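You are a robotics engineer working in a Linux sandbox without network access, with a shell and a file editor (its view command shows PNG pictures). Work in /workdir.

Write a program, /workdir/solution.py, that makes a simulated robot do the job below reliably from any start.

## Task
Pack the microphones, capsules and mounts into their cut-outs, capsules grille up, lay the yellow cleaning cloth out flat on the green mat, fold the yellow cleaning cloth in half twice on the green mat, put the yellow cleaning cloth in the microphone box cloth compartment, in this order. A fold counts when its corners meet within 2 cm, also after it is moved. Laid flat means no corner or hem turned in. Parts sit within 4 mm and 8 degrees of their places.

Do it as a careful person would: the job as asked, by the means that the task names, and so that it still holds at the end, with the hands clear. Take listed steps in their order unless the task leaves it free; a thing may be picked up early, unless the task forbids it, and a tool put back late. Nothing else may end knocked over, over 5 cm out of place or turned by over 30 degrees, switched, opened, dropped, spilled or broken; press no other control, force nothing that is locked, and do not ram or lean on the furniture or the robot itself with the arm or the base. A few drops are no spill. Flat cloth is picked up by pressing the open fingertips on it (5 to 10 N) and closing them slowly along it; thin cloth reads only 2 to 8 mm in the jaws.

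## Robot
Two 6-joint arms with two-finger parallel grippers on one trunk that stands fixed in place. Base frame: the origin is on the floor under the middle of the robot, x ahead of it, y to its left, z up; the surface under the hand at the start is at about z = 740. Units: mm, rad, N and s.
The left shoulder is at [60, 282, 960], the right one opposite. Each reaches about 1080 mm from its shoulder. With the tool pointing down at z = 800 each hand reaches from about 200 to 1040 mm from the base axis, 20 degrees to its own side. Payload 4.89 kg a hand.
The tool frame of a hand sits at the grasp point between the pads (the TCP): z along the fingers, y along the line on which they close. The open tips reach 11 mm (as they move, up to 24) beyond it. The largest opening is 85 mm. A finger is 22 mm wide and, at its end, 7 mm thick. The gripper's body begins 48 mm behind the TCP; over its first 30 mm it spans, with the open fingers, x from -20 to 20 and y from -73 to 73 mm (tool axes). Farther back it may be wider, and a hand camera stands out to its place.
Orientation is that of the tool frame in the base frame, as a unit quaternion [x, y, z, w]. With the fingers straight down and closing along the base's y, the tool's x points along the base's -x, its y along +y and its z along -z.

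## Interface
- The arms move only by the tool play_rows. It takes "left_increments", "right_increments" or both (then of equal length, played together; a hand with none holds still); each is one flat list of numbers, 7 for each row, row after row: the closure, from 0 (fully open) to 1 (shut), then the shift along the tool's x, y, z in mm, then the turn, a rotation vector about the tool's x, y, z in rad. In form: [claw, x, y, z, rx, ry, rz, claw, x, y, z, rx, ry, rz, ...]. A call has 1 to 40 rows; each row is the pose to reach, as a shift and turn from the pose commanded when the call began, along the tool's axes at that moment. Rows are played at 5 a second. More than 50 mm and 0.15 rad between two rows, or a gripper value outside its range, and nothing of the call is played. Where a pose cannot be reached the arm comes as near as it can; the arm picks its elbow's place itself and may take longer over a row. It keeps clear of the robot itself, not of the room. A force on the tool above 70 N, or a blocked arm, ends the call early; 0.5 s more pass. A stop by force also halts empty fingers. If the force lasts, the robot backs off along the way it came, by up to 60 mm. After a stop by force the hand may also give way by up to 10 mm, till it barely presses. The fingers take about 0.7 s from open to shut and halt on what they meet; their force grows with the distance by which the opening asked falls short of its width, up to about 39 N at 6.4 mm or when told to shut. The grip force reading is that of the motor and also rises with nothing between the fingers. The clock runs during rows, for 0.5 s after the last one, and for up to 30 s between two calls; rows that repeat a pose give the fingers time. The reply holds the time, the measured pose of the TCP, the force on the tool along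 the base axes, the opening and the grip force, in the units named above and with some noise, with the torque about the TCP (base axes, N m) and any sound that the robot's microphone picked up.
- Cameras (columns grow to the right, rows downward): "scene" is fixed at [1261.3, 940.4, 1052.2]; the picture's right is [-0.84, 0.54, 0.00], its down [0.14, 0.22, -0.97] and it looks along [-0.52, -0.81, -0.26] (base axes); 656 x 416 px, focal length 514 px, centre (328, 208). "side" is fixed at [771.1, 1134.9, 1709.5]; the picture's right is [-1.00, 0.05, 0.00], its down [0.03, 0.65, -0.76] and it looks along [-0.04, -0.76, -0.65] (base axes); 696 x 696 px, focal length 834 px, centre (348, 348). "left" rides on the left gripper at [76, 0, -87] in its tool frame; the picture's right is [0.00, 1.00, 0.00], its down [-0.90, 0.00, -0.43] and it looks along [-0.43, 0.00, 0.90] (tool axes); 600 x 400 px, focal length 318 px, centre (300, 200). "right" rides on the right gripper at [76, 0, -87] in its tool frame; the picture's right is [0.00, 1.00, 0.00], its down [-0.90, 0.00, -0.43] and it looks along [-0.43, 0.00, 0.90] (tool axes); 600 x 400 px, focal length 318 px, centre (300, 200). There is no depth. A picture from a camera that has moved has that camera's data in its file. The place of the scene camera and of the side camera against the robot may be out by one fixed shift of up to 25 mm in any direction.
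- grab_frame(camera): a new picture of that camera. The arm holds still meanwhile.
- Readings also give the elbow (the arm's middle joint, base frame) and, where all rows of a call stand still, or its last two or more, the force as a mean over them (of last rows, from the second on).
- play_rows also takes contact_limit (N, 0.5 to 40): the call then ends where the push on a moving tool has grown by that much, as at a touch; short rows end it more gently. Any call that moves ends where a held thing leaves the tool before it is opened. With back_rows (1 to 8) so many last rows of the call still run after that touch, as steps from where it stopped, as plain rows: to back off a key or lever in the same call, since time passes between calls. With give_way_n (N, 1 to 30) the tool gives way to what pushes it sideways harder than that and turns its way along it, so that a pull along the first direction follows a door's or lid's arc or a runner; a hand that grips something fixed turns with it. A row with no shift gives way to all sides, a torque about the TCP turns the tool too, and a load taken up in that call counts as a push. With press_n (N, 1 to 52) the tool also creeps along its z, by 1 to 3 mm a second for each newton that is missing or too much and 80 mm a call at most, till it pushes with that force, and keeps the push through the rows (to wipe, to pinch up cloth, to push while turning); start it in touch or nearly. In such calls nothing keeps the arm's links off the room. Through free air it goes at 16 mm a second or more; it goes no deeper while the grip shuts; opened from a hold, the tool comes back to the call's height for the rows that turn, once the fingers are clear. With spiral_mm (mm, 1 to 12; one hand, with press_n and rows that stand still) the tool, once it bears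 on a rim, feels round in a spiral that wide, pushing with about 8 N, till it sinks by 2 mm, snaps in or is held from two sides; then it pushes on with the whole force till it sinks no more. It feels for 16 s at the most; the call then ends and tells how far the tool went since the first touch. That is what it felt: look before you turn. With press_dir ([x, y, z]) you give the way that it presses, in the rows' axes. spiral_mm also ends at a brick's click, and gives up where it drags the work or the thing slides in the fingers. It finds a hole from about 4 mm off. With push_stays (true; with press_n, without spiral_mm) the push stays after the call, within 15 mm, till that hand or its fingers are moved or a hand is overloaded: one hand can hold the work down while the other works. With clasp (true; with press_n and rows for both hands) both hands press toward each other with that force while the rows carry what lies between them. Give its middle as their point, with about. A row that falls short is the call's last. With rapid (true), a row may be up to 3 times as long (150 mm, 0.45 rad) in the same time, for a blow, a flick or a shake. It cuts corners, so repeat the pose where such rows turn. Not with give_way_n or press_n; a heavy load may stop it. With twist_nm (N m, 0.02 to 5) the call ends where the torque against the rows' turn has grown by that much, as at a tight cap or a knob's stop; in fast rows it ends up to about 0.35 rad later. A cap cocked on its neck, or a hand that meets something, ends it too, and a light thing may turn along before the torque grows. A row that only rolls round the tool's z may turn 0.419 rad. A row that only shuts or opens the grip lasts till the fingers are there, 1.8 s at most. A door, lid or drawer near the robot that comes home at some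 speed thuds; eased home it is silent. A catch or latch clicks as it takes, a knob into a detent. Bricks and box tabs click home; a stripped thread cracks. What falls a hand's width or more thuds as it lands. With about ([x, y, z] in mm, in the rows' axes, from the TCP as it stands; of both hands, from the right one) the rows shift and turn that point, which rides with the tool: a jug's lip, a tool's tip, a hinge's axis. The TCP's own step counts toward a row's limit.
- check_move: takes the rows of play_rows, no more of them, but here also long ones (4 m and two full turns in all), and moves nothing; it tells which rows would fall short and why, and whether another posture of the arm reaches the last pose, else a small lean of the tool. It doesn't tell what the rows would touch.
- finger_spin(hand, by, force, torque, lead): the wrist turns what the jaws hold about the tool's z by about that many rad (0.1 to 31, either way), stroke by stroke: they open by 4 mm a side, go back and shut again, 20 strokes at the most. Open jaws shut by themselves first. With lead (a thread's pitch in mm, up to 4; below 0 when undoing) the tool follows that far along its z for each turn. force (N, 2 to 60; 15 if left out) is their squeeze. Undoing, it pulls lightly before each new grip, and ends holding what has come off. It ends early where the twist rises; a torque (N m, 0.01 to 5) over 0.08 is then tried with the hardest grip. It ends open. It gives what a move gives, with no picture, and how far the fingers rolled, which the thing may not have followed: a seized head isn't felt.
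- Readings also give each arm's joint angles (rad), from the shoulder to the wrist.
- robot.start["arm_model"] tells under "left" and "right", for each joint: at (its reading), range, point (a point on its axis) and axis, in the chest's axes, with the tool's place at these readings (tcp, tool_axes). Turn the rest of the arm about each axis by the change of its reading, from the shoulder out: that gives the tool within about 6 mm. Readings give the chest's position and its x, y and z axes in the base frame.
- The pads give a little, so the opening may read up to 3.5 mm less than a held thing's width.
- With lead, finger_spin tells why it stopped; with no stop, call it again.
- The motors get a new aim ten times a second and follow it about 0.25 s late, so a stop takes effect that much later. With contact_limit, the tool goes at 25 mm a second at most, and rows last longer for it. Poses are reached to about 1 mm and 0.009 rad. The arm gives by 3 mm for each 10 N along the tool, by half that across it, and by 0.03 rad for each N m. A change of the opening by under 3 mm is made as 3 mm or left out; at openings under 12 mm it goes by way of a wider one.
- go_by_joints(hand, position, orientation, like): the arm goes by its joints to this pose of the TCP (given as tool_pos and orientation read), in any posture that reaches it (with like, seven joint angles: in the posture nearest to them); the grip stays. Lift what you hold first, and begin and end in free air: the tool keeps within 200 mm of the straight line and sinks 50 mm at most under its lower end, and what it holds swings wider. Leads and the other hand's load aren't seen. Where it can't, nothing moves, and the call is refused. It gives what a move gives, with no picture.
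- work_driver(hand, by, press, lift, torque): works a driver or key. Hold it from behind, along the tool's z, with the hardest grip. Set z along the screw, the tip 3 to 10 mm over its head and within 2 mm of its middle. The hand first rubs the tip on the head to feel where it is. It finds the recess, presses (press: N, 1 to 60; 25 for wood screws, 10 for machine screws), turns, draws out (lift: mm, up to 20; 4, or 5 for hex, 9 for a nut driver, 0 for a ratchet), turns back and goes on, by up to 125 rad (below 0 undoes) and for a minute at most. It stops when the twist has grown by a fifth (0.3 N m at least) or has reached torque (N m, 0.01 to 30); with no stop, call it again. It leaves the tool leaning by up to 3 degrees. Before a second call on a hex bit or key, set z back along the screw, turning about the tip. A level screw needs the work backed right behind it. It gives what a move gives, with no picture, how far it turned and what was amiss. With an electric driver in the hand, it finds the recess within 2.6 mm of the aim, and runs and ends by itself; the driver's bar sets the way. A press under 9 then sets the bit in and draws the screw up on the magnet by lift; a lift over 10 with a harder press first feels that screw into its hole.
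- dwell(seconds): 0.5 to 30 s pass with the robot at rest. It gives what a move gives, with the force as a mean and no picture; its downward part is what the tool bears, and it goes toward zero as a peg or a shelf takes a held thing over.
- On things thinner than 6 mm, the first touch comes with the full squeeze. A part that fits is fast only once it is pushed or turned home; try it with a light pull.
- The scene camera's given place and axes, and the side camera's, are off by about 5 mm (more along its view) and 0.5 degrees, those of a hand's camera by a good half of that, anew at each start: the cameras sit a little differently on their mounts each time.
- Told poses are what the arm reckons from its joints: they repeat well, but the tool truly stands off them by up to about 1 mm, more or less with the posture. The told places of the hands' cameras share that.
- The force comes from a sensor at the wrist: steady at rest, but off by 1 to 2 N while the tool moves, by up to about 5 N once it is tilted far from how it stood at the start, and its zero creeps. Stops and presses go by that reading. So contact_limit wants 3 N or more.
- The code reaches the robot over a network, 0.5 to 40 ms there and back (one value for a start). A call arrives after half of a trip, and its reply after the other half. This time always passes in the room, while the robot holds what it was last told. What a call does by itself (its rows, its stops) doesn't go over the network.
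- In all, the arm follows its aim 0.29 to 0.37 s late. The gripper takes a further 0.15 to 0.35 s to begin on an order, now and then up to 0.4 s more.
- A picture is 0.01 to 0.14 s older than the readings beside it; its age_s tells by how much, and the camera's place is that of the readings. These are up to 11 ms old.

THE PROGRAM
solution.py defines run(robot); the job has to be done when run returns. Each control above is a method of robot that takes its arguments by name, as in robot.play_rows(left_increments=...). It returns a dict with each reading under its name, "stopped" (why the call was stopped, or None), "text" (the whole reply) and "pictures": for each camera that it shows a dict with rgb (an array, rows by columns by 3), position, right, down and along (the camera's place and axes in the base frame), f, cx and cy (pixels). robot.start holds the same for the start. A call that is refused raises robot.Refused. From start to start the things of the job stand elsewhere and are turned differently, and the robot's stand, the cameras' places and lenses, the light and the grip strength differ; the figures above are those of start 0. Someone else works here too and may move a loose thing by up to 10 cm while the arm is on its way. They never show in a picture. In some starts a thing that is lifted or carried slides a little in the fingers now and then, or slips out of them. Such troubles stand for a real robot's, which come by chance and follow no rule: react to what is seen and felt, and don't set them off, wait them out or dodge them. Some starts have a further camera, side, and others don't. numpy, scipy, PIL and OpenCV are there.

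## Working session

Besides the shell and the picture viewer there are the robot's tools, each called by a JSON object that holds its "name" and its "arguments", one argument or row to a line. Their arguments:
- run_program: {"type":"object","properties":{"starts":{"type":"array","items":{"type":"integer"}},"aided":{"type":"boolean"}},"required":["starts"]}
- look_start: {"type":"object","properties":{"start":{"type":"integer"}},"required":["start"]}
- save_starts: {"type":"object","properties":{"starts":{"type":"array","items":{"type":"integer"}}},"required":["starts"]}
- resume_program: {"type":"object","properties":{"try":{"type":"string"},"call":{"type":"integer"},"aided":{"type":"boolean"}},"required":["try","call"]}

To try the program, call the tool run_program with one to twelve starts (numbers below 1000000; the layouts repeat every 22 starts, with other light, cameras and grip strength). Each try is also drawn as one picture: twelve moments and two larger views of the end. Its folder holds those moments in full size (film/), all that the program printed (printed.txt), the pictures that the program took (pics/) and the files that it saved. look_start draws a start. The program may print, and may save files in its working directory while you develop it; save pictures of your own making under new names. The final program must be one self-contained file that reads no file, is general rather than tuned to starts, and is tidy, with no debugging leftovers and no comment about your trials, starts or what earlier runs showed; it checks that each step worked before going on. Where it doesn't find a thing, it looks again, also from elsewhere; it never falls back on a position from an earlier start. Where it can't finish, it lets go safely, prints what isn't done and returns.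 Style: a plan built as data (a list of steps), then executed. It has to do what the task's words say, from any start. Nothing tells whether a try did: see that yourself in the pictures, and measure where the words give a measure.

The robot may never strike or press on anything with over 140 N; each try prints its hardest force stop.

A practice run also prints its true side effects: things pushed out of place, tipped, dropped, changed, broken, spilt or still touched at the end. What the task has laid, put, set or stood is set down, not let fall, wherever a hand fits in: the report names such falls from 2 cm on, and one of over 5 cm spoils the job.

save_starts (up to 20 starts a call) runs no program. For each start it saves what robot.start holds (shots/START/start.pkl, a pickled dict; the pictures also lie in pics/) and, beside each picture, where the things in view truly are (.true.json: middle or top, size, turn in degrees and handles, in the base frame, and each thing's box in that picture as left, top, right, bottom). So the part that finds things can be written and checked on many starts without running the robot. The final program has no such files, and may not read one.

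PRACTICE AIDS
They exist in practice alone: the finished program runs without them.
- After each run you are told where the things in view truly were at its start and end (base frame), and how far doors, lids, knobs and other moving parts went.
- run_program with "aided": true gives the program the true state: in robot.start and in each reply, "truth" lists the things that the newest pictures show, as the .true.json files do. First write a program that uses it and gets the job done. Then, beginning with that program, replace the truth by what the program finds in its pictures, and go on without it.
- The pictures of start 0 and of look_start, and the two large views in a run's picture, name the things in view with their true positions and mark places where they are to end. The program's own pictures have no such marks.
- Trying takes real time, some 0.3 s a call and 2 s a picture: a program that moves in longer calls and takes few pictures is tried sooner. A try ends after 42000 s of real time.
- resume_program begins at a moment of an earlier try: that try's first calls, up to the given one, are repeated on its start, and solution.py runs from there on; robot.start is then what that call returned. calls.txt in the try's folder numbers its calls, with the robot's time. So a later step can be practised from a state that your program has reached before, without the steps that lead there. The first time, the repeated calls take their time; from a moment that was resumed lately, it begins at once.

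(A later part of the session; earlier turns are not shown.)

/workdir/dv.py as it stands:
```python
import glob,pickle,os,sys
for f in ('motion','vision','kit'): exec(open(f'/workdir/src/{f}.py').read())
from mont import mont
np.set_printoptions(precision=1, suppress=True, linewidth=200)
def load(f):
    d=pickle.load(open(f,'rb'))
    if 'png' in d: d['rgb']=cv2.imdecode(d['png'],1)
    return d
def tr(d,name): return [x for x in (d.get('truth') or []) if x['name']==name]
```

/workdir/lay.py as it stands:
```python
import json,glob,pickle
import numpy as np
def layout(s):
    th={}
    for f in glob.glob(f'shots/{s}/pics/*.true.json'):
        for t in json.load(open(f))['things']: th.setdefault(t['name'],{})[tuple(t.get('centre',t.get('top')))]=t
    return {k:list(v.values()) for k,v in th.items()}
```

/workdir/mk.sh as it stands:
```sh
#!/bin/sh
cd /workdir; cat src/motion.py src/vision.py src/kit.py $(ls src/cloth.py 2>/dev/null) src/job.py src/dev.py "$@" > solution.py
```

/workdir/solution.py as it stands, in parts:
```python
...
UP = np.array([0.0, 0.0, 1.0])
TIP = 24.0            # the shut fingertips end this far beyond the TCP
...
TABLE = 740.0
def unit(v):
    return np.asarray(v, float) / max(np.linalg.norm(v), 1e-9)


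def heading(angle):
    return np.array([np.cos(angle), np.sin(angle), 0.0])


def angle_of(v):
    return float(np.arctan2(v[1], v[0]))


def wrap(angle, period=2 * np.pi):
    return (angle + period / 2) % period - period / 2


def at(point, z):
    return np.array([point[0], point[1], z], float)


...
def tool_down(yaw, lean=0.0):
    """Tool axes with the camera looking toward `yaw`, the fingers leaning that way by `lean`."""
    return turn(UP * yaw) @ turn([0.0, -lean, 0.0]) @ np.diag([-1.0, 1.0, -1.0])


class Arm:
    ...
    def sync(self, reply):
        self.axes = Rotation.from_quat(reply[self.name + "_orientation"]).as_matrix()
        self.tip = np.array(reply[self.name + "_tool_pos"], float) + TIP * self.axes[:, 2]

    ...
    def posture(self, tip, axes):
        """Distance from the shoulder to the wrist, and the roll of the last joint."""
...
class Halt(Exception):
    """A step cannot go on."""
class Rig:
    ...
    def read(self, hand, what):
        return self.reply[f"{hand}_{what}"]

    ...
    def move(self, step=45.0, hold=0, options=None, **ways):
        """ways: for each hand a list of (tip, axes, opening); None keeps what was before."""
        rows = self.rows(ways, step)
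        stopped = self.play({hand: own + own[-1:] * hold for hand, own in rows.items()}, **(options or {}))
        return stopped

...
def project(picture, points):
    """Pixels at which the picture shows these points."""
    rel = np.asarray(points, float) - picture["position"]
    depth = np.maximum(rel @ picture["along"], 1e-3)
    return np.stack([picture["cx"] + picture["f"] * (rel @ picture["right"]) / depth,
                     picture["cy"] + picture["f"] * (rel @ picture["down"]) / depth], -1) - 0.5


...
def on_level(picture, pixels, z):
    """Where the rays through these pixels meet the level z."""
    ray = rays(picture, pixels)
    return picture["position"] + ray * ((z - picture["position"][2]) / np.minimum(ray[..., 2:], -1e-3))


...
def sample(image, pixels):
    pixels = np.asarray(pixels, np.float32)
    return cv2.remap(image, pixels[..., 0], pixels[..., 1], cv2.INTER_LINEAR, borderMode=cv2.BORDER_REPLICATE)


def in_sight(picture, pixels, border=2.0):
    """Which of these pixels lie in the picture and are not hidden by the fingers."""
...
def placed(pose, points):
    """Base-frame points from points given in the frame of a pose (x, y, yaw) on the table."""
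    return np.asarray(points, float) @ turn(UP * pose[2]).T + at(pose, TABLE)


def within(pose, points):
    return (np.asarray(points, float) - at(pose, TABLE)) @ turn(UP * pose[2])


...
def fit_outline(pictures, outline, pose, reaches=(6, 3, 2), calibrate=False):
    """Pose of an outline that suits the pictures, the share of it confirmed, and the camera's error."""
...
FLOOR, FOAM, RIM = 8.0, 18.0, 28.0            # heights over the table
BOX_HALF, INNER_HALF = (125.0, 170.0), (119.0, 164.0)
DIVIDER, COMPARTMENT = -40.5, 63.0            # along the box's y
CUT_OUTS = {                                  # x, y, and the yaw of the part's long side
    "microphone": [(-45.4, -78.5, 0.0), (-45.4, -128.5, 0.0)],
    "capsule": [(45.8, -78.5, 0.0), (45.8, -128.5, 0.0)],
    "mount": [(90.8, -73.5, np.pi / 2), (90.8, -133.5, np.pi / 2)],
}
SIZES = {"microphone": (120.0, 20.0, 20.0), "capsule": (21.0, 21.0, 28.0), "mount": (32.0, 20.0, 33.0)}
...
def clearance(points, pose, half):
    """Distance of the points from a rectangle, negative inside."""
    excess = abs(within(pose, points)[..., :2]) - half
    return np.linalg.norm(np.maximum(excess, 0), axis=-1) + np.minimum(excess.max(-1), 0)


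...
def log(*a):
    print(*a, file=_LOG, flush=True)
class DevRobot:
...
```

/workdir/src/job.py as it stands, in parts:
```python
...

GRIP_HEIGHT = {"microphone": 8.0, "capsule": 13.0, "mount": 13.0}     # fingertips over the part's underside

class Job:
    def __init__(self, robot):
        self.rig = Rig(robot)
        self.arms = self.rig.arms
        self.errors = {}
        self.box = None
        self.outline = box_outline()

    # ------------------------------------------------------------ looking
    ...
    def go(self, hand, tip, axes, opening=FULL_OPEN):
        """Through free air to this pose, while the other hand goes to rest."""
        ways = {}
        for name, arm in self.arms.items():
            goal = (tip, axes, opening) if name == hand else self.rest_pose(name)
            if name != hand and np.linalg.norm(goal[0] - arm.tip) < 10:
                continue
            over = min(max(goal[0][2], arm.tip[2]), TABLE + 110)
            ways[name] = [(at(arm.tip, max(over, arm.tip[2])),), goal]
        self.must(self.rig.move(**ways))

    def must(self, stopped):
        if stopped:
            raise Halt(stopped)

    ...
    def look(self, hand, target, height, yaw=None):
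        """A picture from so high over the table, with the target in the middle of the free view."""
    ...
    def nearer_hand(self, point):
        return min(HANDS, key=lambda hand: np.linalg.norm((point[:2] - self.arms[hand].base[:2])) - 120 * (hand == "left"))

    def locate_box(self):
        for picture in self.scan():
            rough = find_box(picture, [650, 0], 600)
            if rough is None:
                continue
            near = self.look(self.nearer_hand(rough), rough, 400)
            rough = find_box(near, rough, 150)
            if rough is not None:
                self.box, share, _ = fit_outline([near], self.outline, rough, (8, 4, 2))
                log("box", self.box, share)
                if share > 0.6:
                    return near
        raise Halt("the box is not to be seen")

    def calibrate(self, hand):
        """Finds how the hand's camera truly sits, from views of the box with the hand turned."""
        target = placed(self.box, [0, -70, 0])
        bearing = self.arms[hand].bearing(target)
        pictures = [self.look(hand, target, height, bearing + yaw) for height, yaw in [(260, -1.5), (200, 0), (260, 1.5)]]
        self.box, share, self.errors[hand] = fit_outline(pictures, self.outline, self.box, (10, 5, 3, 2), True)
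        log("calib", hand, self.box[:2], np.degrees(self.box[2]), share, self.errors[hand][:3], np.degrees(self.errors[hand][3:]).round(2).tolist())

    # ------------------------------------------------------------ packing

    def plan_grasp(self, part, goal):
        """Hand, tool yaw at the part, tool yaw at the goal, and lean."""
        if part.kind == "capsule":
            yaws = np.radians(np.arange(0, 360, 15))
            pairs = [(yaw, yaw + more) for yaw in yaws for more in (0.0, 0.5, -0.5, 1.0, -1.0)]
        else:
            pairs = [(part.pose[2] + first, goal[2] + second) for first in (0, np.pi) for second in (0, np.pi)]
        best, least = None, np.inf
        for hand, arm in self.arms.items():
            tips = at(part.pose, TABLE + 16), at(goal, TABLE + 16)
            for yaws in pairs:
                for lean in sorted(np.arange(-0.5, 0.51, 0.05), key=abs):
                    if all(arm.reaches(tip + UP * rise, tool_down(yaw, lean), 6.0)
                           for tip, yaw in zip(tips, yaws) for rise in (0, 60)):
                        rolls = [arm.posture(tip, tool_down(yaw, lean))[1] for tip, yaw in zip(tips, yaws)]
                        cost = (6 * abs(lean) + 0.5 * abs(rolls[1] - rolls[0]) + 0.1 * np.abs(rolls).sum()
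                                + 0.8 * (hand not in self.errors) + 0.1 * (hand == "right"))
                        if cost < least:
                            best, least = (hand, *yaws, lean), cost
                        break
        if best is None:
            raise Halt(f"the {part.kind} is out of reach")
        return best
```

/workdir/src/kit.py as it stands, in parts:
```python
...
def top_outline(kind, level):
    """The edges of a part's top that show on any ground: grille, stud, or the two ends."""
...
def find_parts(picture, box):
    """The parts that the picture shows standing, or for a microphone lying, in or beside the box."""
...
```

```bash
cd /workdir && python3 - <<'E'
s=open('src/job.py').read()
s=s.replace('"mount": 13.0}     # fingertips over the part\'s underside','''"mount": 15.5}     # fingertips over the part's underside
GRIP_WIDTH = {"microphone": 20.0, "capsule": 21.0, "mount": 12.0}
HOVER, CARRY = 78.0, 46.0                     # over the table: the open fingertips, a carried part
PROBES = [(0, 0), (1, 0), (-1, 0), (0, 1), (0, -1), (1, 1), (-1, -1), (1, -1), (-1, 1), (2, 0), (-2, 0), (0, 2), (0, -2)]''')
s=s.replace("        self.must(self.rig.move(**ways))","        self.must(self.rig.move(hold=2, **ways))\n        self.arms[hand].sync(self.rig.reply)")
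i=s.index('    def calibrate'); j=s.index('    # ------------------------------------------------------------ packing')
s=s[:i]+'''    def calibrate(self, hand):
        """Finds how the hand's camera truly sits, from views of the box with the hand turned and shifted."""
        arm = self.arms[hand]
        for _ in range(3):
            spot = placed(self.box, [0, -70, HOVER])
            ahead = heading(arm.bearing(spot))
            while arm.posture(spot, tool_down(0.0))[0] > arm.LONGEST - 25:
                spot = spot - 10 * ahead
            aside, pictures = 80 * np.cross(UP, ahead), []
            for shift, yaw in [(0, -1.7), (aside + 60 * UP, 0), (0, 0), (60 * UP - aside, 0), (0, 1.7)]:
                self.go(hand, spot + shift, tool_down(angle_of(ahead) + yaw))
                pictures.append(self.picture(hand))
            box, share, error = fit_outline(pictures, self.outline, self.box, (14, 7, 3, 2), True)
            log("calib", hand, box[:2], np.degrees(box[2]).round(2), round(share, 2), error[:3], np.degrees(error[3:]).round(2).tolist())
            if share > 0.7:
                self.box, self.errors[hand] = box, error
                return
            self.locate_box()
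        raise Halt("the views of the box do not agree")

    def track_box(self, picture):
        """Updates the box's pose; False if the picture does not show it where it was."""
        box, share, _ = fit_outline([picture], self.outline, self.box, (5, 3, 2))
        log("track", (box - self.box)[:2], np.degrees(box[2] - self.box[2]).round(2), round(share, 2))
        if share > 0.4:
            self.box = box
        return share > 0.4

    def inspect(self, attempt=0):
        """A picture of the whole box; each further attempt looks from elsewhere."""
        hand = min(self.errors, key=lambda name: np.linalg.norm(self.arms[name].base[:2] - self.box[:2]))
        bearing = self.arms[hand].bearing(at(self.box, 0))
        yaw = bearing + wrap(self.box[2] - bearing, np.pi) + (0.0, 1.2, -1.2)[attempt % 3]
        picture = self.look(hand, self.box, 340 + 60 * (attempt % 2), yaw)
        if not self.track_box(picture):
            self.locate_box()
            picture = self.look(hand, self.box, 340, yaw)
            self.track_box(picture)
        return picture

'''+s[j:]
s=s.replace('''        best, least = None, np.inf
        for hand, arm in self.arms.items():
            tips''','''        best, least = None, np.inf
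        for hand, arm in self.arms.items():
            tips''')
s=s.replace('def plan_grasp(self, part, goal):','def plan_grasp(self, part, goal, others):')
s=s.replace('''                                + 0.8 * (hand not in self.errors) + 0.1 * (hand == "right"))''','''                                + 0.8 * (hand not in self.errors) + 0.1 * (hand == "right")
                                + 0.5 * max(0.0, 8.0 - self.finger_room(part, yaws[0], others)))''')
s+='''
    def finger_room(self, part, yaw, others):
        """The gap that is left beside the fingers when they touch the part."""
        width = GRIP_WIDTH[part.kind] / 2 + 7.0
        corners = placed(np.r_[part.pose[:2], yaw], [(x, y, 0) for x in (-11, 0, 11) for y in (-width, width)])
        gaps = [clearance(corners, other.pose, np.divide(SIZES[other.kind][:2], 2)).min() for other in others]
        if part.level + GRIP_HEIGHT[part.kind] < RIM + 2:
            x, y, _ = within(self.box, corners).T
            walls = abs(clearance(corners, self.box, np.add(INNER_HALF, 3))) - 3
            gaps += [walls.min(), np.where(abs(x) < INNER_HALF[0], abs(y - DIVIDER) - 3, np.inf).min()]
        return min(gaps, default=np.inf)

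    def cut_out(self, kind, index):
        x, y, yaw = CUT_OUTS[kind][index]
        return np.r_[placed(self.box, [x, y, 0])[:2], self.box[2] + yaw]

    def seated(self, picture, kind, index):
        """Whether the picture shows the part's top just where it is when the part sits in this cut-out."""
        goal = self.cut_out(kind, index)
        pose, share, _ = fit_outline([picture], top_outline(kind, FLOOR), goal, (4, 3, 2))
        marks = {"microphone": [(x, 0) for x in range(-40, 41, 10)], "mount": [(0, 0), (2, 0), (-2, 0)],
                 "capsule": [9.6 * heading(angle)[:2] for angle in np.arange(12) * np.pi / 6]}[kind]
        top = placed(pose, [[(*mark, FLOOR + SIZES[kind][2]) for mark in marks]])
        foam = placed(self.box, [[(x, -103.5, FOAM) for x in range(-100, 101, 10)]])
        red = picture["rgb"][..., 0].astype(np.float32)
        pixels = project(picture, foam)
        glow = np.median(sample(red, project(picture, top))) / np.median(sample(red, pixels)[in_sight(picture, pixels)])
        log("seated?", kind, index, (pose - goal)[:2], round(share, 2), round(glow, 2))
        return np.linalg.norm((pose - goal)[:2]) < 2.5 and share > 0.55 and glow > 1.2

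    def pack(self, kind, index):
        for attempt in range(8):
            parts = find_parts(self.inspect(attempt), self.box)
            goal = self.cut_out(kind, index)
            packed = [self.cut_out(kind, other) for name, other in self.packed if name == kind]
            loose = [part for part in parts if part.kind == kind
                     and all(np.linalg.norm(part.pose[:2] - pose[:2]) > 8 for pose in packed)]
            if not loose:
                continue
            part = min(loose, key=lambda part: np.linalg.norm(part.pose[:2] - goal[:2]))
            if self.transfer(part, index, [other for other in parts if other is not part]):
                self.packed.add((kind, index))
                return
        raise Halt(f"the {kind} did not go into its cut-out")

    def transfer(self, part, index, others):
        """One try at bringing the part into its cut-out; tells whether it sits there."""
        kind, rig = part.kind, self.rig
        for _ in range(3):
            hand, yaw, last_yaw, lean = self.plan_grasp(part, self.cut_out(kind, index), others)
            if hand not in self.errors:
                self.calibrate(hand)
            arm, planned = self.arms[hand], part
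            self.go(hand, at(part.pose, TABLE + HOVER + part.level - FLOOR), tool_down(yaw, lean))
            picture = self.picture(hand)
            if not self.track_box(picture):
                return False
            if np.linalg.norm(part.pose[:2] - self.cut_out(kind, index)[:2]) < 6 and self.seated(picture, kind, index):
                return True
            near = [seen for seen in find_parts(picture, self.box)
                    if seen.kind == kind and np.linalg.norm(seen.pose[:2] - part.pose[:2]) < 15]
            if not near:
                return False
            part = near[0]
            twist = 0.0 if kind == "capsule" else wrap(part.pose[2] - planned.pose[2], np.pi)
            if abs(twist) < 0.15:
                break
        last_yaw -= self.box[2]
        grip = GRIP_HEIGHT[kind] + 11 * abs(np.sin(lean))
        spare = np.clip(2 * self.finger_room(part, yaw + twist, others) - 4, 6, 16)
        tip, axes = at(part.pose, TABLE + part.level + grip), tool_down(yaw + twist, lean)
        log("grasp", kind, hand, np.degrees([yaw, twist, lean]), spare, within(self.box, tip))
        self.must(rig.move(step=8, hold=1, **{hand: [(at(tip, TABLE + part.level + 40), axes, GRIP_WIDTH[kind] + spare)]}))
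        arm.sync(rig.reply)
        stopped = rig.move(hold=1, options={"contact_limit": 5}, **{hand: [(tip, axes)]})
        if not stopped:
            rig.move(**{hand: [(None, None, 0.0)]})
            arm.sync(rig.reply)
        if stopped or abs(rig.read(hand, "opening") - GRIP_WIDTH[kind]) > 4:
            self.let_go(hand, GRIP_WIDTH[kind] + spare)
            return False
        ahead = heading(yaw + twist) @ at(arm.tip - at(part.pose, 0), 0)
        grip = arm.tip[2] - TABLE - part.level
        goal = at(self.cut_out(kind, index), TABLE + CARRY + grip)
        last_axes = tool_down(last_yaw + self.box[2], lean)
        stopped = rig.move(step=22, hold=2, **{hand: [(at(arm.tip, goal[2]),), (goal, last_axes)]})
        if rig.read(hand, "opening") < GRIP_WIDTH[kind] - 5:
            log("lost it")
            self.let_go(hand, 30.0)
            return False
        if not stopped and self.track_box(self.picture(hand)):
            goal = at(self.cut_out(kind, index), TABLE + FLOOR + grip) + ahead * heading(last_yaw + self.box[2])
            if self.insert(hand, goal, tool_down(last_yaw + self.box[2], lean), max(0.0, FOAM - FLOOR + 0.5 - GRIP_HEIGHT[kind])):
                self.let_go(hand, GRIP_WIDTH[kind] + 9)
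                self.go(hand, at(goal, TABLE + HOVER), arm.axes)
                picture = self.picture(hand)
                return self.track_box(picture) and self.seated(picture, kind, index)
        log("put back")
        self.must(rig.move(step=22, **{hand: [(at(arm.tip, TABLE + CARRY + grip),), (at(tip, TABLE + CARRY + grip), axes)]}))
        rig.move(step=3, options={"contact_limit": 4}, **{hand: [(tip,)]})
        self.let_go(hand, GRIP_WIDTH[kind] + spare)
        return False

    def insert(self, hand, tip, axes, shy):
        """Lowers the held part into its cut-out, feeling round for it; tells whether it went in."""
        arm, depth = self.arms[hand], FOAM - FLOOR
        if self.rig.move(step=10, hold=2, options={"contact_limit": 5}, **{hand: [(tip + UP * (depth + 4), axes)]}):
            log("early touch", arm.tip - tip)
        else:
            arm.sync(self.rig.reply)
        for x, y in PROBES:
            goal = tip + 0.9 * (x * unit(at(axes[:, 0], 0)) + y * axes[:, 1])
            if x or y:
                self.rig.move(hold=1, **{hand: [(arm.tip + UP * 2.5,), (at(goal, arm.tip[2] + 2.5), axes)]})
            self.rig.move(step=1.2, options={"contact_limit": 3.5},
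                          **{hand: [(at(goal, arm.tip[2] - 0.5), axes), (goal + UP * shy,)]})
            log("probe", x, y, np.array(self.rig.read(hand, "tool_pos")) + TIP * axes[:, 2] - tip, self.rig.read(hand, "ft_torque"))
            if arm.tip[2] - tip[2] < depth - 3.5:
                return True
        return False

    def let_go(self, hand, opening):
        arm = self.arms[hand]
        self.rig.move(**{hand: [(None, None, opening)]})
        self.rig.move(step=15, **{hand: [(at(arm.tip, max(arm.tip[2], TABLE + 55)),)]})
'''
s=s.replace("        self.box = None\n","        self.box = None\n        self.packed = set()\n")
open('src/job.py','w').write(s)
E
cat > exp8.py <<'E'

def main(robot):
    job=Job(robot)
    job.locate_box(); job.calibrate(job.nearer_hand(job.box))
    for kind in ('microphone','mount','capsule'):
        for k in (1,0): job.pack(kind,k)
    p=job.look(next(iter(job.errors)),placed(job.box,[0,-100,0]),230)
    job.track_box(p)
    print([int(job.seated(p,kind,k)) for kind in CUT_OUTS for k in (0,1)])
def run(robot):
    try: main(DevRobot(robot))
    except Exception as e:
        import traceback; log(traceback.format_exc()); print('EXC',repr(e)[:100])
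E
cat > fake.py <<'E'
"""Offline dry run with a kinematic fake robot whose pictures are warped from a real one: catches crashes and row limit violations."""
import sys,pickle,numpy as np,json,glob,os,runpy,cv2
from scipy.spatial.transform import Rotation as Rot
from lay import layout
import dv
class Refused(Exception): pass
class Fake:
    Refused=Refused
    def __init__(s,n,src,z):
        s.start=pickle.load(open(f'/workdir/shots/{n}/start.pkl','rb')); s.T=[t for v in layout(n).values() for t in v]; s.start['truth']=s.T; s.cur=dict(s.start); s.t=0; s.src=dv.load(src); s.z=z
    def play_rows(s,**kw):
        r=dict(s.cur); r['pictures']={}
        for h in('left','right'):
            if h+'_increments' not in kw: continue
            a=np.array(kw[h+'_increments']).reshape(-1,7); assert len(a)<=40
            p=np.array(r[h+'_tool_pos']); R=Rot.from_quat(r[h+'_orientation'])
            z=np.vstack([np.zeros(7),a])
            assert np.linalg.norm(np.diff(z[:,1:4],axis=0),axis=1).max()<=50*(3 if kw.get('rapid') else 1),'step'
            q=Rot.from_rotvec(z[:,4:]); assert (q[:-1].inv()*q[1:]).magnitude().max()<=.15,'turn'
            r[h+'_tool_pos']=(p+R.apply(a[-1,1:4])).round(2).tolist(); r[h+'_orientation']=list((R*q[-1]).as_quat()); r[h+'_opening']=round(max(float(os.environ.get('W',16.5)),85*(1-a[-1,0])),1)
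        s.t+=len(a)/5+.5; r['time']=round(s.t,1); s.cur=r; return r
    def grab_frame(s,camera):
        p=dict(s.start['pictures'][camera])
        if camera in('left','right'):
            A=Rot.from_quat(s.cur[camera+'_orientation']).as_matrix()
            p.update(position=s.cur[camera+'_tool_pos']+A@[76,0,-87],right=A[:,1],down=A@dv.unit([-.9,0,-.43]),along=A@dv.unit([-.43,0,.9]))
            p['rgb']=dv.sample(s.src['rgb'],dv.project(s.src,dv.on_level(p,np.dstack(np.meshgrid(np.arange(600),np.arange(400))),s.z)))
        return {'pictures':{camera:p},'truth':s.T,'stopped':None}
if __name__=='__main__':
    f=Fake(int(sys.argv[1]),sys.argv[2],float(sys.argv[3])); os.makedirs('/tmp/f',exist_ok=True)
    os.chdir('/tmp/f'); runpy.run_path('/workdir/solution.py')['run'](f); print('ok',f.t)
E
./mk.sh exp8.py; sed -i 's/if share > 0.7:/if share > 0.2:/; s/if share > 0.6:/if share > 0.2:/;s/share > 0.4$/share > 0.1/' solution.py; python3 fake.py 0 runs/010_start0/p002_left.pkl 760; grep -v "#" /tmp/f/log.txt | tail -22 | cut -c1-200; ./mk.sh exp8.py
```

```text
EXC Halt('the microphone did not go into its cut-out')
ok 141.29999999999998
track [0.1 1.1] 0.61 0.6
probe 0 0 [ 0.  -0.   2.5] [0.0, 0.0, 0.0]
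track [-0.1 -0.5] -0.28 0.81
seated? microphone 1 [0. 0.] 0.0 0.61
track [-0.6  0.2] 0.06 0.86
track [ 0.5 -0.7] -0.36 0.58
grasp microphone left [314.7   0.   -0. ] 16.0 [-28.4  60.2  16. ]
track [0.2 1.1] 0.59 0.58
probe 0 0 [0.  0.  2.5] [0.0, 0.0, 0.0]
track [-0.1 -0.5] -0.29 0.81
seated? microphone 1 [0. 0.] 0.0 0.61
Traceback (most recent call last):
  File "/workdir/solution.py", line 845, in run
    try: main(DevRobot(robot))
         ~~~~^^^^^^^^^^^^^^^^^
  File "/workdir/solution.py", line 840, in main
    for k in (1,0): job.pack(kind,k)
                    ~~~~~~~~^^^^^^^^
  File "/workdir/solution.py", line 721, in pack
    raise Halt(f"the {kind} did not go into its cut-out")
<run_path>.Halt: the microphone did not go into its cut-out
```

{"name": "run_program", "arguments": {
  "starts": [10,23,25,27,30,33,35,38,41,42],
  "aided": true
}}

```text
start 10: the program ran to its end; ended at 199 s after 124 calls; force stops 0; side effects: none; picture: runs/011_start10/film.png
truly, at the start (base frame, mm): microphone box middle [796.0, 66.0, 754.0], turned 7.0 degrees; pencil microphone middle [763.0, 122.0, 758.0], turned 101.0 degrees; microphone capsule middle [866.0, 133.0, 762.0], turned -173.0 degrees; swivel mount middle [740.0, 67.0, 764.0], turned 93.0 degrees; pencil microphone middle [763.0, 177.0, 758.0], turned 94.0 degrees; microphone capsule middle [858.0, 190.0, 762.0], turned -173.0 degrees; swivel mount middle [824.0, 77.0, 764.0], turned 100.0 degrees; yellow cleaning cloth middle [1066.0, 599.0, 758.0], its own corners [[1055.0, 483.0, 741.0], [1073.0, 584.0, 741.0], [1068.0, 744.0, 741.0], [998.0, 539.0, 741.0]], 28% lying open; green mat top [880.0, 314.0, 740.0], turned -135.0 degrees; microphone box cloth compartment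 top [788.0, 128.0, 748.0], turned 7.0 degrees; red jack plug middle [696.0, -270.0, 747.0], turned -135.0 degrees; red jack plug middle [722.0, -244.0, 747.0], turned -135.0 degrees; blue jack plug middle [672.0, -294.0, 747.0], turned -135.0 degrees; blue jack plug middle [647.0, -319.0, 747.0], turned -135.0 degrees; red jack lead middle [628.0, -175.0, 743.0]; blue jack lead middle [578.0, -225.0, 743.0]
truly, at the end (base frame, mm): microphone box middle [796.0, 66.0, 754.0], turned 7.0 degrees; pencil microphone middle [766.0, -68.0, 759.0], turned 97.0 degrees; microphone capsule middle [857.0, -55.0, 762.0], turned -174.0 degrees; swivel mount middle [895.0, 5.0, 764.0], turned 7.0 degrees; pencil microphone middle [761.0, -18.0, 759.0], turned 97.0 degrees; microphone capsule middle [851.0, -6.0, 762.0], turned -176.0 degrees; swivel mount middle [903.0, -55.0, 764.0], turned 7.0 degrees; yellow cleaning cloth middle [1066.0, 599.0, 758.0], its own corners [[1055.0, 483.0, 741.0], [1073.0, 584.0, 741.0], [1068.0, 744.0, 741.0], [998.0, 539.0, 741.0]], 28% lying open; green mat top [880.0, 314.0, 740.0], turned -135.0 degrees; microphone box cloth compartment top [788.0, 128.0, 748.0], turned 7.0 degrees; red jack plug middle [722.0, -244.0, 747.0], turned -135.0 degrees; red jack lead middle [628.0, -175.0, 743.0]; red jack plug middle [696.0, -270.0, 747.0], turned -135.0 degrees; blue jack plug middle [672.0, -294.0, 747.0], turned -135.0 degrees; blue jack lead middle [578.0, -225.0, 743.0]; blue jack plug middle [647.0, -319.0, 747.0], turned -135.0 degrees
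[0, 1, 1, 1, 1, 1]

start 23: the program ran to its end; ended at 202 s after 128 calls; force stops 0; side effects: none; picture: runs/011_start23/film.png
truly, at the start (base frame, mm): microphone box middle [725.0, 58.0, 754.0], turned -124.0 degrees; pencil microphone middle [788.0, 46.0, 758.0], turned -30.0 degrees; microphone capsule middle [730.0, -39.0, 762.0], turned 56.0 degrees; swivel mount middle [762.0, 100.0, 764.0], turned -38.0 degrees; pencil microphone middle [830.0, 10.0, 758.0], turned -37.0 degrees; microphone capsule middle [778.0, -71.0, 762.0], turned 56.0 degrees; swivel mount middle [715.0, 29.0, 764.0], turned -31.0 degrees; yellow cleaning cloth middle [1033.0, 604.0, 757.0], its own corners [[1017.0, 489.0, 741.0], [1040.0, 586.0, 740.0], [1072.0, 719.0, 743.0], [953.0, 560.0, 742.0]], 29% lying open; green mat top [845.0, 350.0, 740.0], turned -135.0 degrees; microphone box cloth compartment top [777.0, 23.0, 748.0], turned -124.0 degrees; red jack plug middle [661.0, -234.0, 747.0], turned -135.0 degrees; red jack plug middle [687.0, -209.0, 747.0], turned -135.0 degrees; blue jack plug middle [637.0, -258.0, 747.0], turned -135.0 degrees; blue jack plug middle [612.0, -284.0, 747.0], turned -135.0 degrees; red jack lead middle [592.0, -140.0, 743.0]; blue jack lead middle [543.0, -189.0, 743.0]
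truly, at the end (base frame, mm): microphone box middle [725.0, 58.0, 754.0], turned -124.0 degrees; pencil microphone middle [643.0, 167.0, 759.0], turned 147.0 degrees; microphone capsule middle [592.0, 91.0, 762.0], turned 58.0 degrees; swivel mount middle [613.0, 23.0, 764.0], turned -124.0 degrees; pencil microphone middle [684.0, 139.0, 759.0], turned 147.0 degrees; microphone capsule middle [635.0, 64.0, 762.0], turned 56.0 degrees; swivel mount middle [563.0, 56.0, 764.0], turned -124.0 degrees; yellow cleaning cloth middle [1033.0, 604.0, 757.0], its own corners [[1017.0, 489.0, 741.0], [1040.0, 586.0, 740.0], [1072.0, 719.0, 743.0], [953.0, 560.0, 742.0]], 29% lying open; green mat top [845.0, 350.0, 740.0], turned -135.0 degrees; microphone box cloth compartment top [777.0, 23.0, 748.0], turned -124.0 degrees; red jack lead middle [592.0, -140.0, 743.0]; red jack plug middle [687.0, -209.0, 747.0], turned -135.0 degrees; blue jack lead middle [543.0, -189.0, 743.0]; red jack plug middle [661.0, -234.0, 747.0], turned -135.0 degrees; blue jack plug middle [637.0, -258.0, 747.0], turned -135.0 degrees; blue jack plug middle [612.0, -284.0, 747.0], turned -135.0 degrees
[1, 1, 1, 1, 1, 1]

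start 25: the program ran to its end; ended at 177 s after 108 calls; force stops 0; side effects: none; picture: runs/011_start25/film.png
truly, at the start (base frame, mm): microphone box middle [755.0, 47.0, 754.0], turned -127.0 degrees; pencil microphone middle [818.0, 31.0, 758.0], turned -33.0 degrees; microphone capsule middle [754.0, -51.0, 762.0], turned 53.0 degrees; swivel mount middle [794.0, 86.0, 764.0], turned -41.0 degrees; pencil microphone middle [857.0, -8.0, 758.0], turned -40.0 degrees; microphone capsule middle [801.0, -85.0, 762.0], turned 53.0 degrees; swivel mount middle [743.0, 18.0, 764.0], turned -34.0 degrees; yellow cleaning cloth middle [1059.0, 530.0, 758.0], its own corners [[1027.0, 411.0, 742.0], [1051.0, 503.0, 741.0], [1094.0, 639.0, 742.0], [991.0, 487.0, 741.0]], 28% lying open; green mat top [845.0, 350.0, 740.0], turned -135.0 degrees; microphone box cloth compartment top [805.0, 9.0, 748.0], turned -127.0 degrees; blue jack lead middle [543.0, -189.0, 743.0]; red jack lead middle [592.0, -140.0, 743.0]; blue jack plug middle [637.0, -258.0, 747.0], turned -135.0 degrees; blue jack plug middle [612.0, -284.0, 747.0], turned -135.0 degrees; red jack plug middle [661.0, -234.0, 747.0], turned -135.0 degrees; red jack plug middle [687.0, -209.0, 747.0], turned -135.0 degrees
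truly, at the end (base frame, mm): microphone box middle [755.0, 47.0, 754.0], turned -127.0 degrees; pencil microphone middle [680.0, 159.0, 759.0], turned 143.0 degrees; microphone capsule middle [624.0, 87.0, 762.0], turned 54.0 degrees; swivel mount middle [642.0, 17.0, 764.0], turned -127.0 degrees; pencil microphone middle [718.0, 130.0, 758.0], turned -37.0 degrees; microphone capsule middle [665.0, 57.0, 762.0], turned 53.0 degrees; swivel mount middle [593.0, 53.0, 764.0], turned -127.0 degrees; yellow cleaning cloth middle [1059.0, 530.0, 758.0], its own corners [[1027.0, 411.0, 742.0], [1051.0, 503.0, 741.0], [1094.0, 639.0, 742.0], [991.0, 487.0, 741.0]], 28% lying open; green mat top [845.0, 350.0, 740.0], turned -135.0 degrees; microphone box cloth compartment top [805.0, 9.0, 748.0], turned -127.0 degrees; red jack lead middle [592.0, -140.0, 743.0]; red jack plug middle [687.0, -209.0, 747.0], turned -135.0 degrees; red jack plug middle [661.0, -234.0, 747.0], turned -135.0 degrees; blue jack lead middle [543.0, -189.0, 743.0]; blue jack plug middle [637.0, -258.0, 747.0], turned -135.0 degrees; blue jack plug middle [612.0, -284.0, 747.0], turned -135.0 degrees
[1, 1, 1, 1, 1, 1]

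start 27: the program ran to its end; ended at 172 s after 112 calls; force stops 0; side effects: none; picture: runs/011_start27/film.png
truly, at the start (base frame, mm): microphone box middle [740.0, 8.0, 754.0], turned 158.0 degrees; pencil microphone middle [741.0, -57.0, 758.0], turned -108.0 degrees; microphone capsule middle [646.0, -17.0, 762.0], turned -22.0 degrees; swivel mount middle [788.0, -20.0, 764.0], turned -116.0 degrees; pencil microphone middle [714.0, -106.0, 758.0], turned -115.0 degrees; microphone capsule middle [624.0, -70.0, 762.0], turned -22.0 degrees; swivel mount middle [710.0, 12.0, 764.0], turned -109.0 degrees; yellow cleaning cloth middle [1037.0, 557.0, 760.0], its own corners [[1020.0, 449.0, 741.0], [1027.0, 542.0, 741.0], [1038.0, 685.0, 742.0], [1020.0, 474.0, 766.0]], 24% lying open; green mat top [845.0, 279.0, 740.0], turned -135.0 degrees; microphone box cloth compartment top [717.0, -51.0, 748.0], turned 158.0 degrees; blue jack plug middle [612.0, -354.0, 747.0], turned -135.0 degrees; blue jack plug middle [637.0, -329.0, 747.0], turned -135.0 degrees; red jack plug middle [661.0, -305.0, 747.0], turned -135.0 degrees; blue jack lead middle [543.0, -260.0, 743.0]; red jack plug middle [687.0, -279.0, 747.0], turned -135.0 degrees; red jack lead middle [592.0, -211.0, 743.0]
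truly, at the end (base frame, mm): microphone box middle [740.0, 8.0, 754.0], turned 158.0 degrees; pencil microphone middle [831.0, 110.0, 759.0], turned -112.0 degrees; microphone capsule middle [746.0, 143.0, 762.0], turned 8.0 degrees; swivel mount middle [684.0, 109.0, 764.0], turned -22.0 degrees; pencil microphone middle [811.0, 62.0, 759.0], turned 68.0 degrees; microphone capsule middle [728.0, 97.0, 762.0], turned 9.0 degrees; swivel mount middle [707.0, 166.0, 764.0], turned -22.0 degrees; yellow cleaning cloth middle [1037.0, 557.0, 760.0], its own corners [[1020.0, 449.0, 741.0], [1027.0, 542.0, 741.0], [1038.0, 685.0, 742.0], [1020.0, 474.0, 766.0]], 24% lying open; green mat top [845.0, 279.0, 740.0], turned -135.0 degrees; microphone box cloth compartment top [717.0, -51.0, 748.0], turned 158.0 degrees; blue jack lead middle [543.0, -260.0, 743.0]; blue jack plug middle [612.0, -354.0, 747.0], turned -135.0 degrees; red jack lead middle [592.0, -211.0, 743.0]; blue jack plug middle [637.0, -329.0, 747.0], turned -135.0 degrees; red jack plug middle [687.0, -279.0, 747.0], turned -135.0 degrees; red jack plug middle [661.0, -305.0, 747.0], turned -135.0 degrees
[0, 1, 1, 1, 0, 0]

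start 30: the program ran to its end; ended at 220 s after 130 calls; force stops 0; side effects: none; picture: runs/011_start30/film.png
truly, at the start (base frame, mm): microphone box middle [722.0, -9.0, 754.0], turned -123.0 degrees; pencil microphone middle [786.0, -21.0, 758.0], turned -30.0 degrees; microphone capsule middle [727.0, -106.0, 762.0], turned 57.0 degrees; swivel mount middle [759.0, 32.0, 764.0], turned -37.0 degrees; pencil microphone middle [828.0, -57.0, 758.0], turned -37.0 degrees; microphone capsule middle [776.0, -138.0, 762.0], turned 57.0 degrees; swivel mount middle [712.0, -38.0, 764.0], turned -30.0 degrees; yellow cleaning cloth middle [1037.0, 539.0, 757.0], its own corners [[1006.0, 424.0, 741.0], [1044.0, 520.0, 740.0], [1068.0, 660.0, 746.0], [960.0, 510.0, 741.0]], 29% lying open; green mat top [845.0, 279.0, 740.0], turned -135.0 degrees; microphone box cloth compartment top [774.0, -44.0, 748.0], turned -123.0 degrees; red jack plug middle [661.0, -305.0, 747.0], turned -135.0 degrees; red jack plug middle [687.0, -279.0, 747.0], turned -135.0 degrees; blue jack plug middle [637.0, -329.0, 747.0], turned -135.0 degrees; blue jack plug middle [612.0, -354.0, 747.0], turned -135.0 degrees; red jack lead middle [592.0, -211.0, 743.0]; blue jack lead middle [543.0, -260.0, 743.0]
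truly, at the end (base frame, mm): microphone box middle [722.0, -9.0, 754.0], turned -123.0 degrees; pencil microphone middle [640.0, 99.0, 759.0], turned -34.0 degrees; microphone capsule middle [590.0, 24.0, 762.0], turned 56.0 degrees; swivel mount middle [611.0, -44.0, 764.0], turned -123.0 degrees; pencil microphone middle [681.0, 72.0, 759.0], turned -33.0 degrees; microphone capsule middle [632.0, -4.0, 762.0], turned 57.0 degrees; swivel mount middle [561.0, -11.0, 764.0], turned -123.0 degrees; yellow cleaning cloth middle [1037.0, 539.0, 757.0], its own corners [[1006.0, 424.0, 741.0], [1044.0, 520.0, 740.0], [1068.0, 660.0, 746.0], [960.0, 510.0, 741.0]], 29% lying open; green mat top [845.0, 279.0, 740.0], turned -135.0 degrees; microphone box cloth compartment top [774.0, -44.0, 748.0], turned -123.0 degrees; red jack lead middle [592.0, -211.0, 743.0]; red jack plug middle [687.0, -279.0, 747.0], turned -135.0 degrees; blue jack lead middle [543.0, -260.0, 743.0]; red jack plug middle [661.0, -305.0, 747.0], turned -135.0 degrees; blue jack plug middle [637.0, -329.0, 747.0], turned -135.0 degrees; blue jack plug middle [612.0, -354.0, 747.0], turned -135.0 degrees
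[1, 1, 1, 1, 1, 1]

start 33: the program ran to its end; ended at 215 s after 134 calls; force stops 0; side effects: none; picture: runs/011_start33/film.png
truly, at the start (base frame, mm): microphone box middle [742.0, 89.0, 754.0], turned 92.0 degrees; pencil microphone middle [683.0, 62.0, 758.0], turned -174.0 degrees; microphone capsule middle [682.0, 165.0, 762.0], turned -88.0 degrees; swivel mount middle [736.0, 34.0, 764.0], turned 178.0 degrees; pencil microphone middle [628.0, 68.0, 758.0], turned 179.0 degrees; microphone capsule middle [624.0, 163.0, 762.0], turned -88.0 degrees; swivel mount middle [733.0, 119.0, 764.0], turned -175.0 degrees; yellow cleaning cloth middle [1020.0, 593.0, 758.0], its own corners [[1004.0, 479.0, 741.0], [1013.0, 571.0, 741.0], [1046.0, 690.0, 745.0], [975.0, 542.0, 753.0]], 24% lying open; green mat top [845.0, 350.0, 740.0], turned -135.0 degrees; microphone box cloth compartment top [679.0, 87.0, 748.0], turned 92.0 degrees; red jack plug middle [687.0, -209.0, 747.0], turned -135.0 degrees; red jack plug middle [661.0, -234.0, 747.0], turned -135.0 degrees; blue jack plug middle [637.0, -258.0, 747.0], turned -135.0 degrees; red jack lead middle [592.0, -140.0, 743.0]; blue jack plug middle [612.0, -284.0, 747.0], turned -135.0 degrees; blue jack lead middle [543.0, -189.0, 743.0]
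truly, at the end (base frame, mm): microphone box middle [742.0, 89.0, 754.0], turned 92.0 degrees; pencil microphone middle [871.0, 49.0, 758.0], turned -178.0 degrees; microphone capsule middle [869.0, 138.0, 762.0], turned -90.0 degrees; swivel mount middle [813.0, 182.0, 764.0], turned -88.0 degrees; pencil microphone middle [822.0, 46.0, 758.0], turned -178.0 degrees; microphone capsule middle [819.0, 137.0, 762.0], turned -90.0 degrees; swivel mount middle [873.0, 184.0, 764.0], turned -88.0 degrees; yellow cleaning cloth middle [1020.0, 593.0, 758.0], its own corners [[1004.0, 479.0, 741.0], [1013.0, 571.0, 741.0], [1046.0, 690.0, 745.0], [975.0, 542.0, 753.0]], 24% lying open; green mat top [845.0, 350.0, 740.0], turned -135.0 degrees; microphone box cloth compartment top [679.0, 87.0, 748.0], turned 92.0 degrees; red jack plug middle [687.0, -209.0, 747.0], turned -135.0 degrees; red jack lead middle [592.0, -140.0, 743.0]; blue jack plug middle [612.0, -284.0, 747.0], turned -135.0 degrees; blue jack lead middle [543.0, -189.0, 743.0]; red jack plug middle [661.0, -234.0, 747.0], turned -135.0 degrees; blue jack plug middle [637.0, -258.0, 747.0], turned -135.0 degrees
[1, 1, 1, 1, 1, 1]

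start 35: the program ran to its end; ended at 221 s after 132 calls; force stops 0; side effects: none; picture: runs/011_start35/film.png
truly, at the start (base frame, mm): microphone box middle [672.0, 49.0, 754.0], turned 48.0 degrees; pencil microphone middle [611.0, 70.0, 758.0], turned 142.0 degrees; microphone capsule middle [680.0, 146.0, 762.0], turned -132.0 degrees; swivel mount middle [630.0, 13.0, 764.0], turned 134.0 degrees; pencil microphone middle [574.0, 112.0, 758.0], turned 135.0 degrees; microphone capsule middle [637.0, 185.0, 762.0], turned -132.0 degrees; swivel mount middle [686.0, 77.0, 764.0], turned 141.0 degrees; yellow cleaning cloth middle [1011.0, 580.0, 756.0], its own corners [[988.0, 460.0, 741.0], [1006.0, 558.0, 741.0], [1023.0, 698.0, 743.0], [950.0, 531.0, 742.0]], 27% lying open; green mat top [845.0, 350.0, 740.0], turned -135.0 degrees; microphone box cloth compartment top [625.0, 91.0, 748.0], turned 48.0 degrees; blue jack lead middle [543.0, -189.0, 743.0]; red jack lead middle [592.0, -140.0, 743.0]; blue jack plug middle [637.0, -258.0, 747.0], turned -135.0 degrees; blue jack plug middle [612.0, -284.0, 747.0], turned -135.0 degrees; red jack plug middle [661.0, -234.0, 747.0], turned -135.0 degrees; red jack plug middle [687.0, -209.0, 747.0], turned -135.0 degrees
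truly, at the end (base frame, mm): microphone box middle [672.0, 49.0, 754.0], turned 48.0 degrees; pencil microphone middle [738.0, -69.0, 758.0], turned 138.0 degrees; microphone capsule middle [798.0, 0.0, 762.0], turned -131.0 degrees; swivel mount middle [787.0, 69.0, 764.0], turned -132.0 degrees; pencil microphone middle [701.0, -36.0, 758.0], turned 139.0 degrees; microphone capsule middle [762.0, 33.0, 762.0], turned -131.0 degrees; swivel mount middle [833.0, 29.0, 764.0], turned -131.0 degrees; yellow cleaning cloth middle [1011.0, 580.0, 756.0], its own corners [[988.0, 460.0, 741.0], [1006.0, 558.0, 741.0], [1023.0, 698.0, 743.0], [950.0, 531.0, 742.0]], 27% lying open; green mat top [845.0, 350.0, 740.0], turned -135.0 degrees; microphone box cloth compartment top [625.0, 91.0, 748.0], turned 48.0 degrees; red jack plug middle [687.0, -209.0, 747.0], turned -135.0 degrees; red jack lead middle [592.0, -140.0, 743.0]; red jack plug middle [661.0, -234.0, 747.0], turned -135.0 degrees; blue jack plug middle [637.0, -258.0, 747.0], turned -135.0 degrees; blue jack lead middle [543.0, -189.0, 743.0]; blue jack plug middle [612.0, -284.0, 747.0], turned -135.0 degrees
[1, 1, 1, 1, 1, 1]

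start 38: the program ran to its end; ended at 216 s after 135 calls; force stops 0; side effects: none; picture: runs/011_start38/film.png
truly, at the start (base frame, mm): microphone box middle [693.0, 41.0, 754.0], turned 42.0 degrees; pencil microphone middle [634.0, 68.0, 758.0], turned 136.0 degrees; microphone capsule middle [711.0, 136.0, 762.0], turned -138.0 degrees; swivel mount middle [647.0, 10.0, 764.0], turned 128.0 degrees; pencil microphone middle [602.0, 114.0, 758.0], turned 129.0 degrees; microphone capsule middle [672.0, 179.0, 762.0], turned -138.0 degrees; swivel mount middle [709.0, 67.0, 764.0], turned 135.0 degrees; yellow cleaning cloth middle [1038.0, 513.0, 758.0], its own corners [[1013.0, 401.0, 741.0], [1032.0, 494.0, 741.0], [1055.0, 653.0, 741.0], [994.0, 442.0, 759.0]], 26% lying open; green mat top [845.0, 279.0, 740.0], turned -135.0 degrees; microphone box cloth compartment top [650.0, 87.0, 748.0], turned 42.0 degrees; red jack lead middle [592.0, -211.0, 743.0]; blue jack lead middle [543.0, -260.0, 743.0]; red jack plug middle [661.0, -305.0, 747.0], turned -135.0 degrees; blue jack plug middle [637.0, -329.0, 747.0], turned -135.0 degrees; red jack plug middle [687.0, -279.0, 747.0], turned -135.0 degrees; blue jack plug middle [612.0, -354.0, 747.0], turned -135.0 degrees
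truly, at the end (base frame, mm): microphone box middle [693.0, 41.0, 754.0], turned 42.0 degrees; pencil microphone middle [746.0, -84.0, 759.0], turned 132.0 degrees; microphone capsule middle [812.0, -23.0, 762.0], turned -137.0 degrees; swivel mount middle [809.0, 48.0, 764.0], turned 43.0 degrees; pencil microphone middle [712.0, -47.0, 758.0], turned 133.0 degrees; microphone capsule middle [779.0, 14.0, 762.0], turned -138.0 degrees; swivel mount middle [849.0, 4.0, 764.0], turned 42.0 degrees; yellow cleaning cloth middle [1038.0, 513.0, 758.0], its own corners [[1013.0, 401.0, 741.0], [1032.0, 494.0, 741.0], [1055.0, 653.0, 741.0], [994.0, 442.0, 759.0]], 26% lying open; green mat top [845.0, 279.0, 740.0], turned -135.0 degrees; microphone box cloth compartment top [650.0, 87.0, 748.0], turned 42.0 degrees; red jack plug middle [687.0, -279.0, 747.0], turned -135.0 degrees; red jack lead middle [592.0, -211.0, 743.0]; red jack plug middle [661.0, -305.0, 747.0], turned -135.0 degrees; blue jack plug middle [637.0, -329.0, 747.0], turned -135.0 degrees; blue jack lead middle [543.0, -260.0, 743.0]; blue jack plug middle [612.0, -354.0, 747.0], turned -135.0 degrees
[1, 1, 1, 1, 1, 1]

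start 41: the program ran to its end; ended at 188 s after 114 calls; force stops 0; side effects: none; picture: runs/011_start41/film.png
truly, at the start (base frame, mm): microphone box middle [715.0, 102.0, 754.0], turned 112.0 degrees; pencil microphone middle [669.0, 57.0, 758.0], turned -154.0 degrees; microphone capsule middle [633.0, 153.0, 762.0], turned -68.0 degrees; swivel mount middle [728.0, 48.0, 764.0], turned -162.0 degrees; pencil microphone middle [615.0, 43.0, 758.0], turned -161.0 degrees; microphone capsule middle [579.0, 132.0, 762.0], turned -68.0 degrees; swivel mount middle [697.0, 127.0, 764.0], turned -155.0 degrees; yellow cleaning cloth middle [1006.0, 617.0, 759.0], its own corners [[992.0, 506.0, 741.0], [1009.0, 606.0, 740.0], [1013.0, 722.0, 742.0], [986.0, 538.0, 763.0]], 25% lying open; green mat top [845.0, 350.0, 740.0], turned -135.0 degrees; microphone box cloth compartment top [657.0, 79.0, 748.0], turned 112.0 degrees; red jack lead middle [592.0, -140.0, 743.0]; blue jack lead middle [543.0, -189.0, 743.0]; red jack plug middle [661.0, -234.0, 747.0], turned -135.0 degrees; red jack plug middle [687.0, -209.0, 747.0], turned -135.0 degrees; blue jack plug middle [637.0, -258.0, 747.0], turned -135.0 degrees; blue jack plug middle [612.0, -284.0, 747.0], turned -135.0 degrees
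truly, at the end (base frame, mm): microphone box middle [715.0, 102.0, 754.0], turned 112.0 degrees; pencil microphone middle [850.0, 107.0, 759.0], turned 22.0 degrees; microphone capsule middle [817.0, 192.0, 762.0], turned -68.0 degrees; swivel mount middle [749.0, 214.0, 764.0], turned -69.0 degrees; pencil microphone middle [805.0, 89.0, 759.0], turned -158.0 degrees; microphone capsule middle [771.0, 174.0, 762.0], turned -68.0 degrees; swivel mount middle [805.0, 236.0, 764.0], turned -68.0 degrees; yellow cleaning cloth middle [1006.0, 617.0, 759.0], its own corners [[992.0, 506.0, 741.0], [1009.0, 606.0, 740.0], [1013.0, 722.0, 742.0], [986.0, 538.0, 763.0]], 25% lying open; green mat top [845.0, 350.0, 740.0], turned -135.0 degrees; microphone box cloth compartment top [657.0, 79.0, 748.0], turned 112.0 degrees; red jack plug middle [687.0, -209.0, 747.0], turned -135.0 degrees; red jack lead middle [592.0, -140.0, 743.0]; blue jack plug middle [612.0, -284.0, 747.0], turned -135.0 degrees; blue jack lead middle [543.0, -189.0, 743.0]; blue jack plug middle [637.0, -258.0, 747.0], turned -135.0 degrees; red jack plug middle [661.0, -234.0, 747.0], turned -135.0 degrees
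[1, 1, 1, 1, 0, 1]

start 42: the program ran to its end; ended at 185 s after 116 calls; force stops 0; side effects: none; picture: runs/011_start42/film.png
truly, at the start (base frame, mm): microphone box middle [693.0, -89.0, 754.0], turned 36.0 degrees; pencil microphone middle [637.0, -56.0, 758.0], turned 130.0 degrees; microphone capsule middle [721.0, 4.0, 762.0], turned -144.0 degrees; swivel mount middle [644.0, -115.0, 764.0], turned 123.0 degrees; pencil microphone middle [610.0, -7.0, 758.0], turned 123.0 degrees; microphone capsule middle [687.0, 51.0, 762.0], turned -144.0 degrees; swivel mount middle [712.0, -65.0, 764.0], turned 129.0 degrees; yellow cleaning cloth middle [1009.0, 423.0, 759.0], its own corners [[995.0, 308.0, 741.0], [1008.0, 403.0, 741.0], [1040.0, 544.0, 742.0], [948.0, 371.0, 741.0]], 25% lying open; green mat top [845.0, 209.0, 740.0], turned -135.0 degrees; microphone box cloth compartment top [655.0, -38.0, 748.0], turned 36.0 degrees; blue jack plug middle [637.0, -400.0, 747.0], turned -135.0 degrees; blue jack plug middle [612.0, -425.0, 747.0], turned -135.0 degrees; red jack plug middle [661.0, -375.0, 747.0], turned -135.0 degrees; red jack plug middle [687.0, -350.0, 747.0], turned -135.0 degrees; blue jack lead middle [543.0, -331.0, 743.0]; red jack lead middle [592.0, -281.0, 743.0]
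truly, at the end (base frame, mm): microphone box middle [693.0, -89.0, 754.0], turned 37.0 degrees; pencil microphone middle [733.0, -219.0, 759.0], turned -53.0 degrees; microphone capsule middle [806.0, -165.0, 762.0], turned -144.0 degrees; swivel mount middle [809.0, -93.0, 764.0], turned 36.0 degrees; pencil microphone middle [704.0, -178.0, 759.0], turned -53.0 degrees; microphone capsule middle [776.0, -125.0, 762.0], turned -143.0 degrees; swivel mount middle [846.0, -142.0, 764.0], turned 37.0 degrees; yellow cleaning cloth middle [1009.0, 423.0, 759.0], its own corners [[995.0, 308.0, 741.0], [1008.0, 403.0, 741.0], [1040.0, 544.0, 742.0], [948.0, 371.0, 741.0]], 25% lying open; green mat top [845.0, 209.0, 740.0], turned -135.0 degrees; microphone box cloth compartment top [655.0, -38.0, 748.0], turned 37.0 degrees; red jack plug middle [687.0, -350.0, 747.0], turned -135.0 degrees; red jack lead middle [592.0, -281.0, 743.0]; red jack plug middle [661.0, -375.0, 747.0], turned -135.0 degrees; blue jack plug middle [637.0, -400.0, 747.0], turned -135.0 degrees; blue jack lead middle [543.0, -331.0, 743.0]; blue jack plug middle [612.0, -425.0, 747.0], turned -135.0 degrees
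[1, 1, 1, 1, 1, 1]
```

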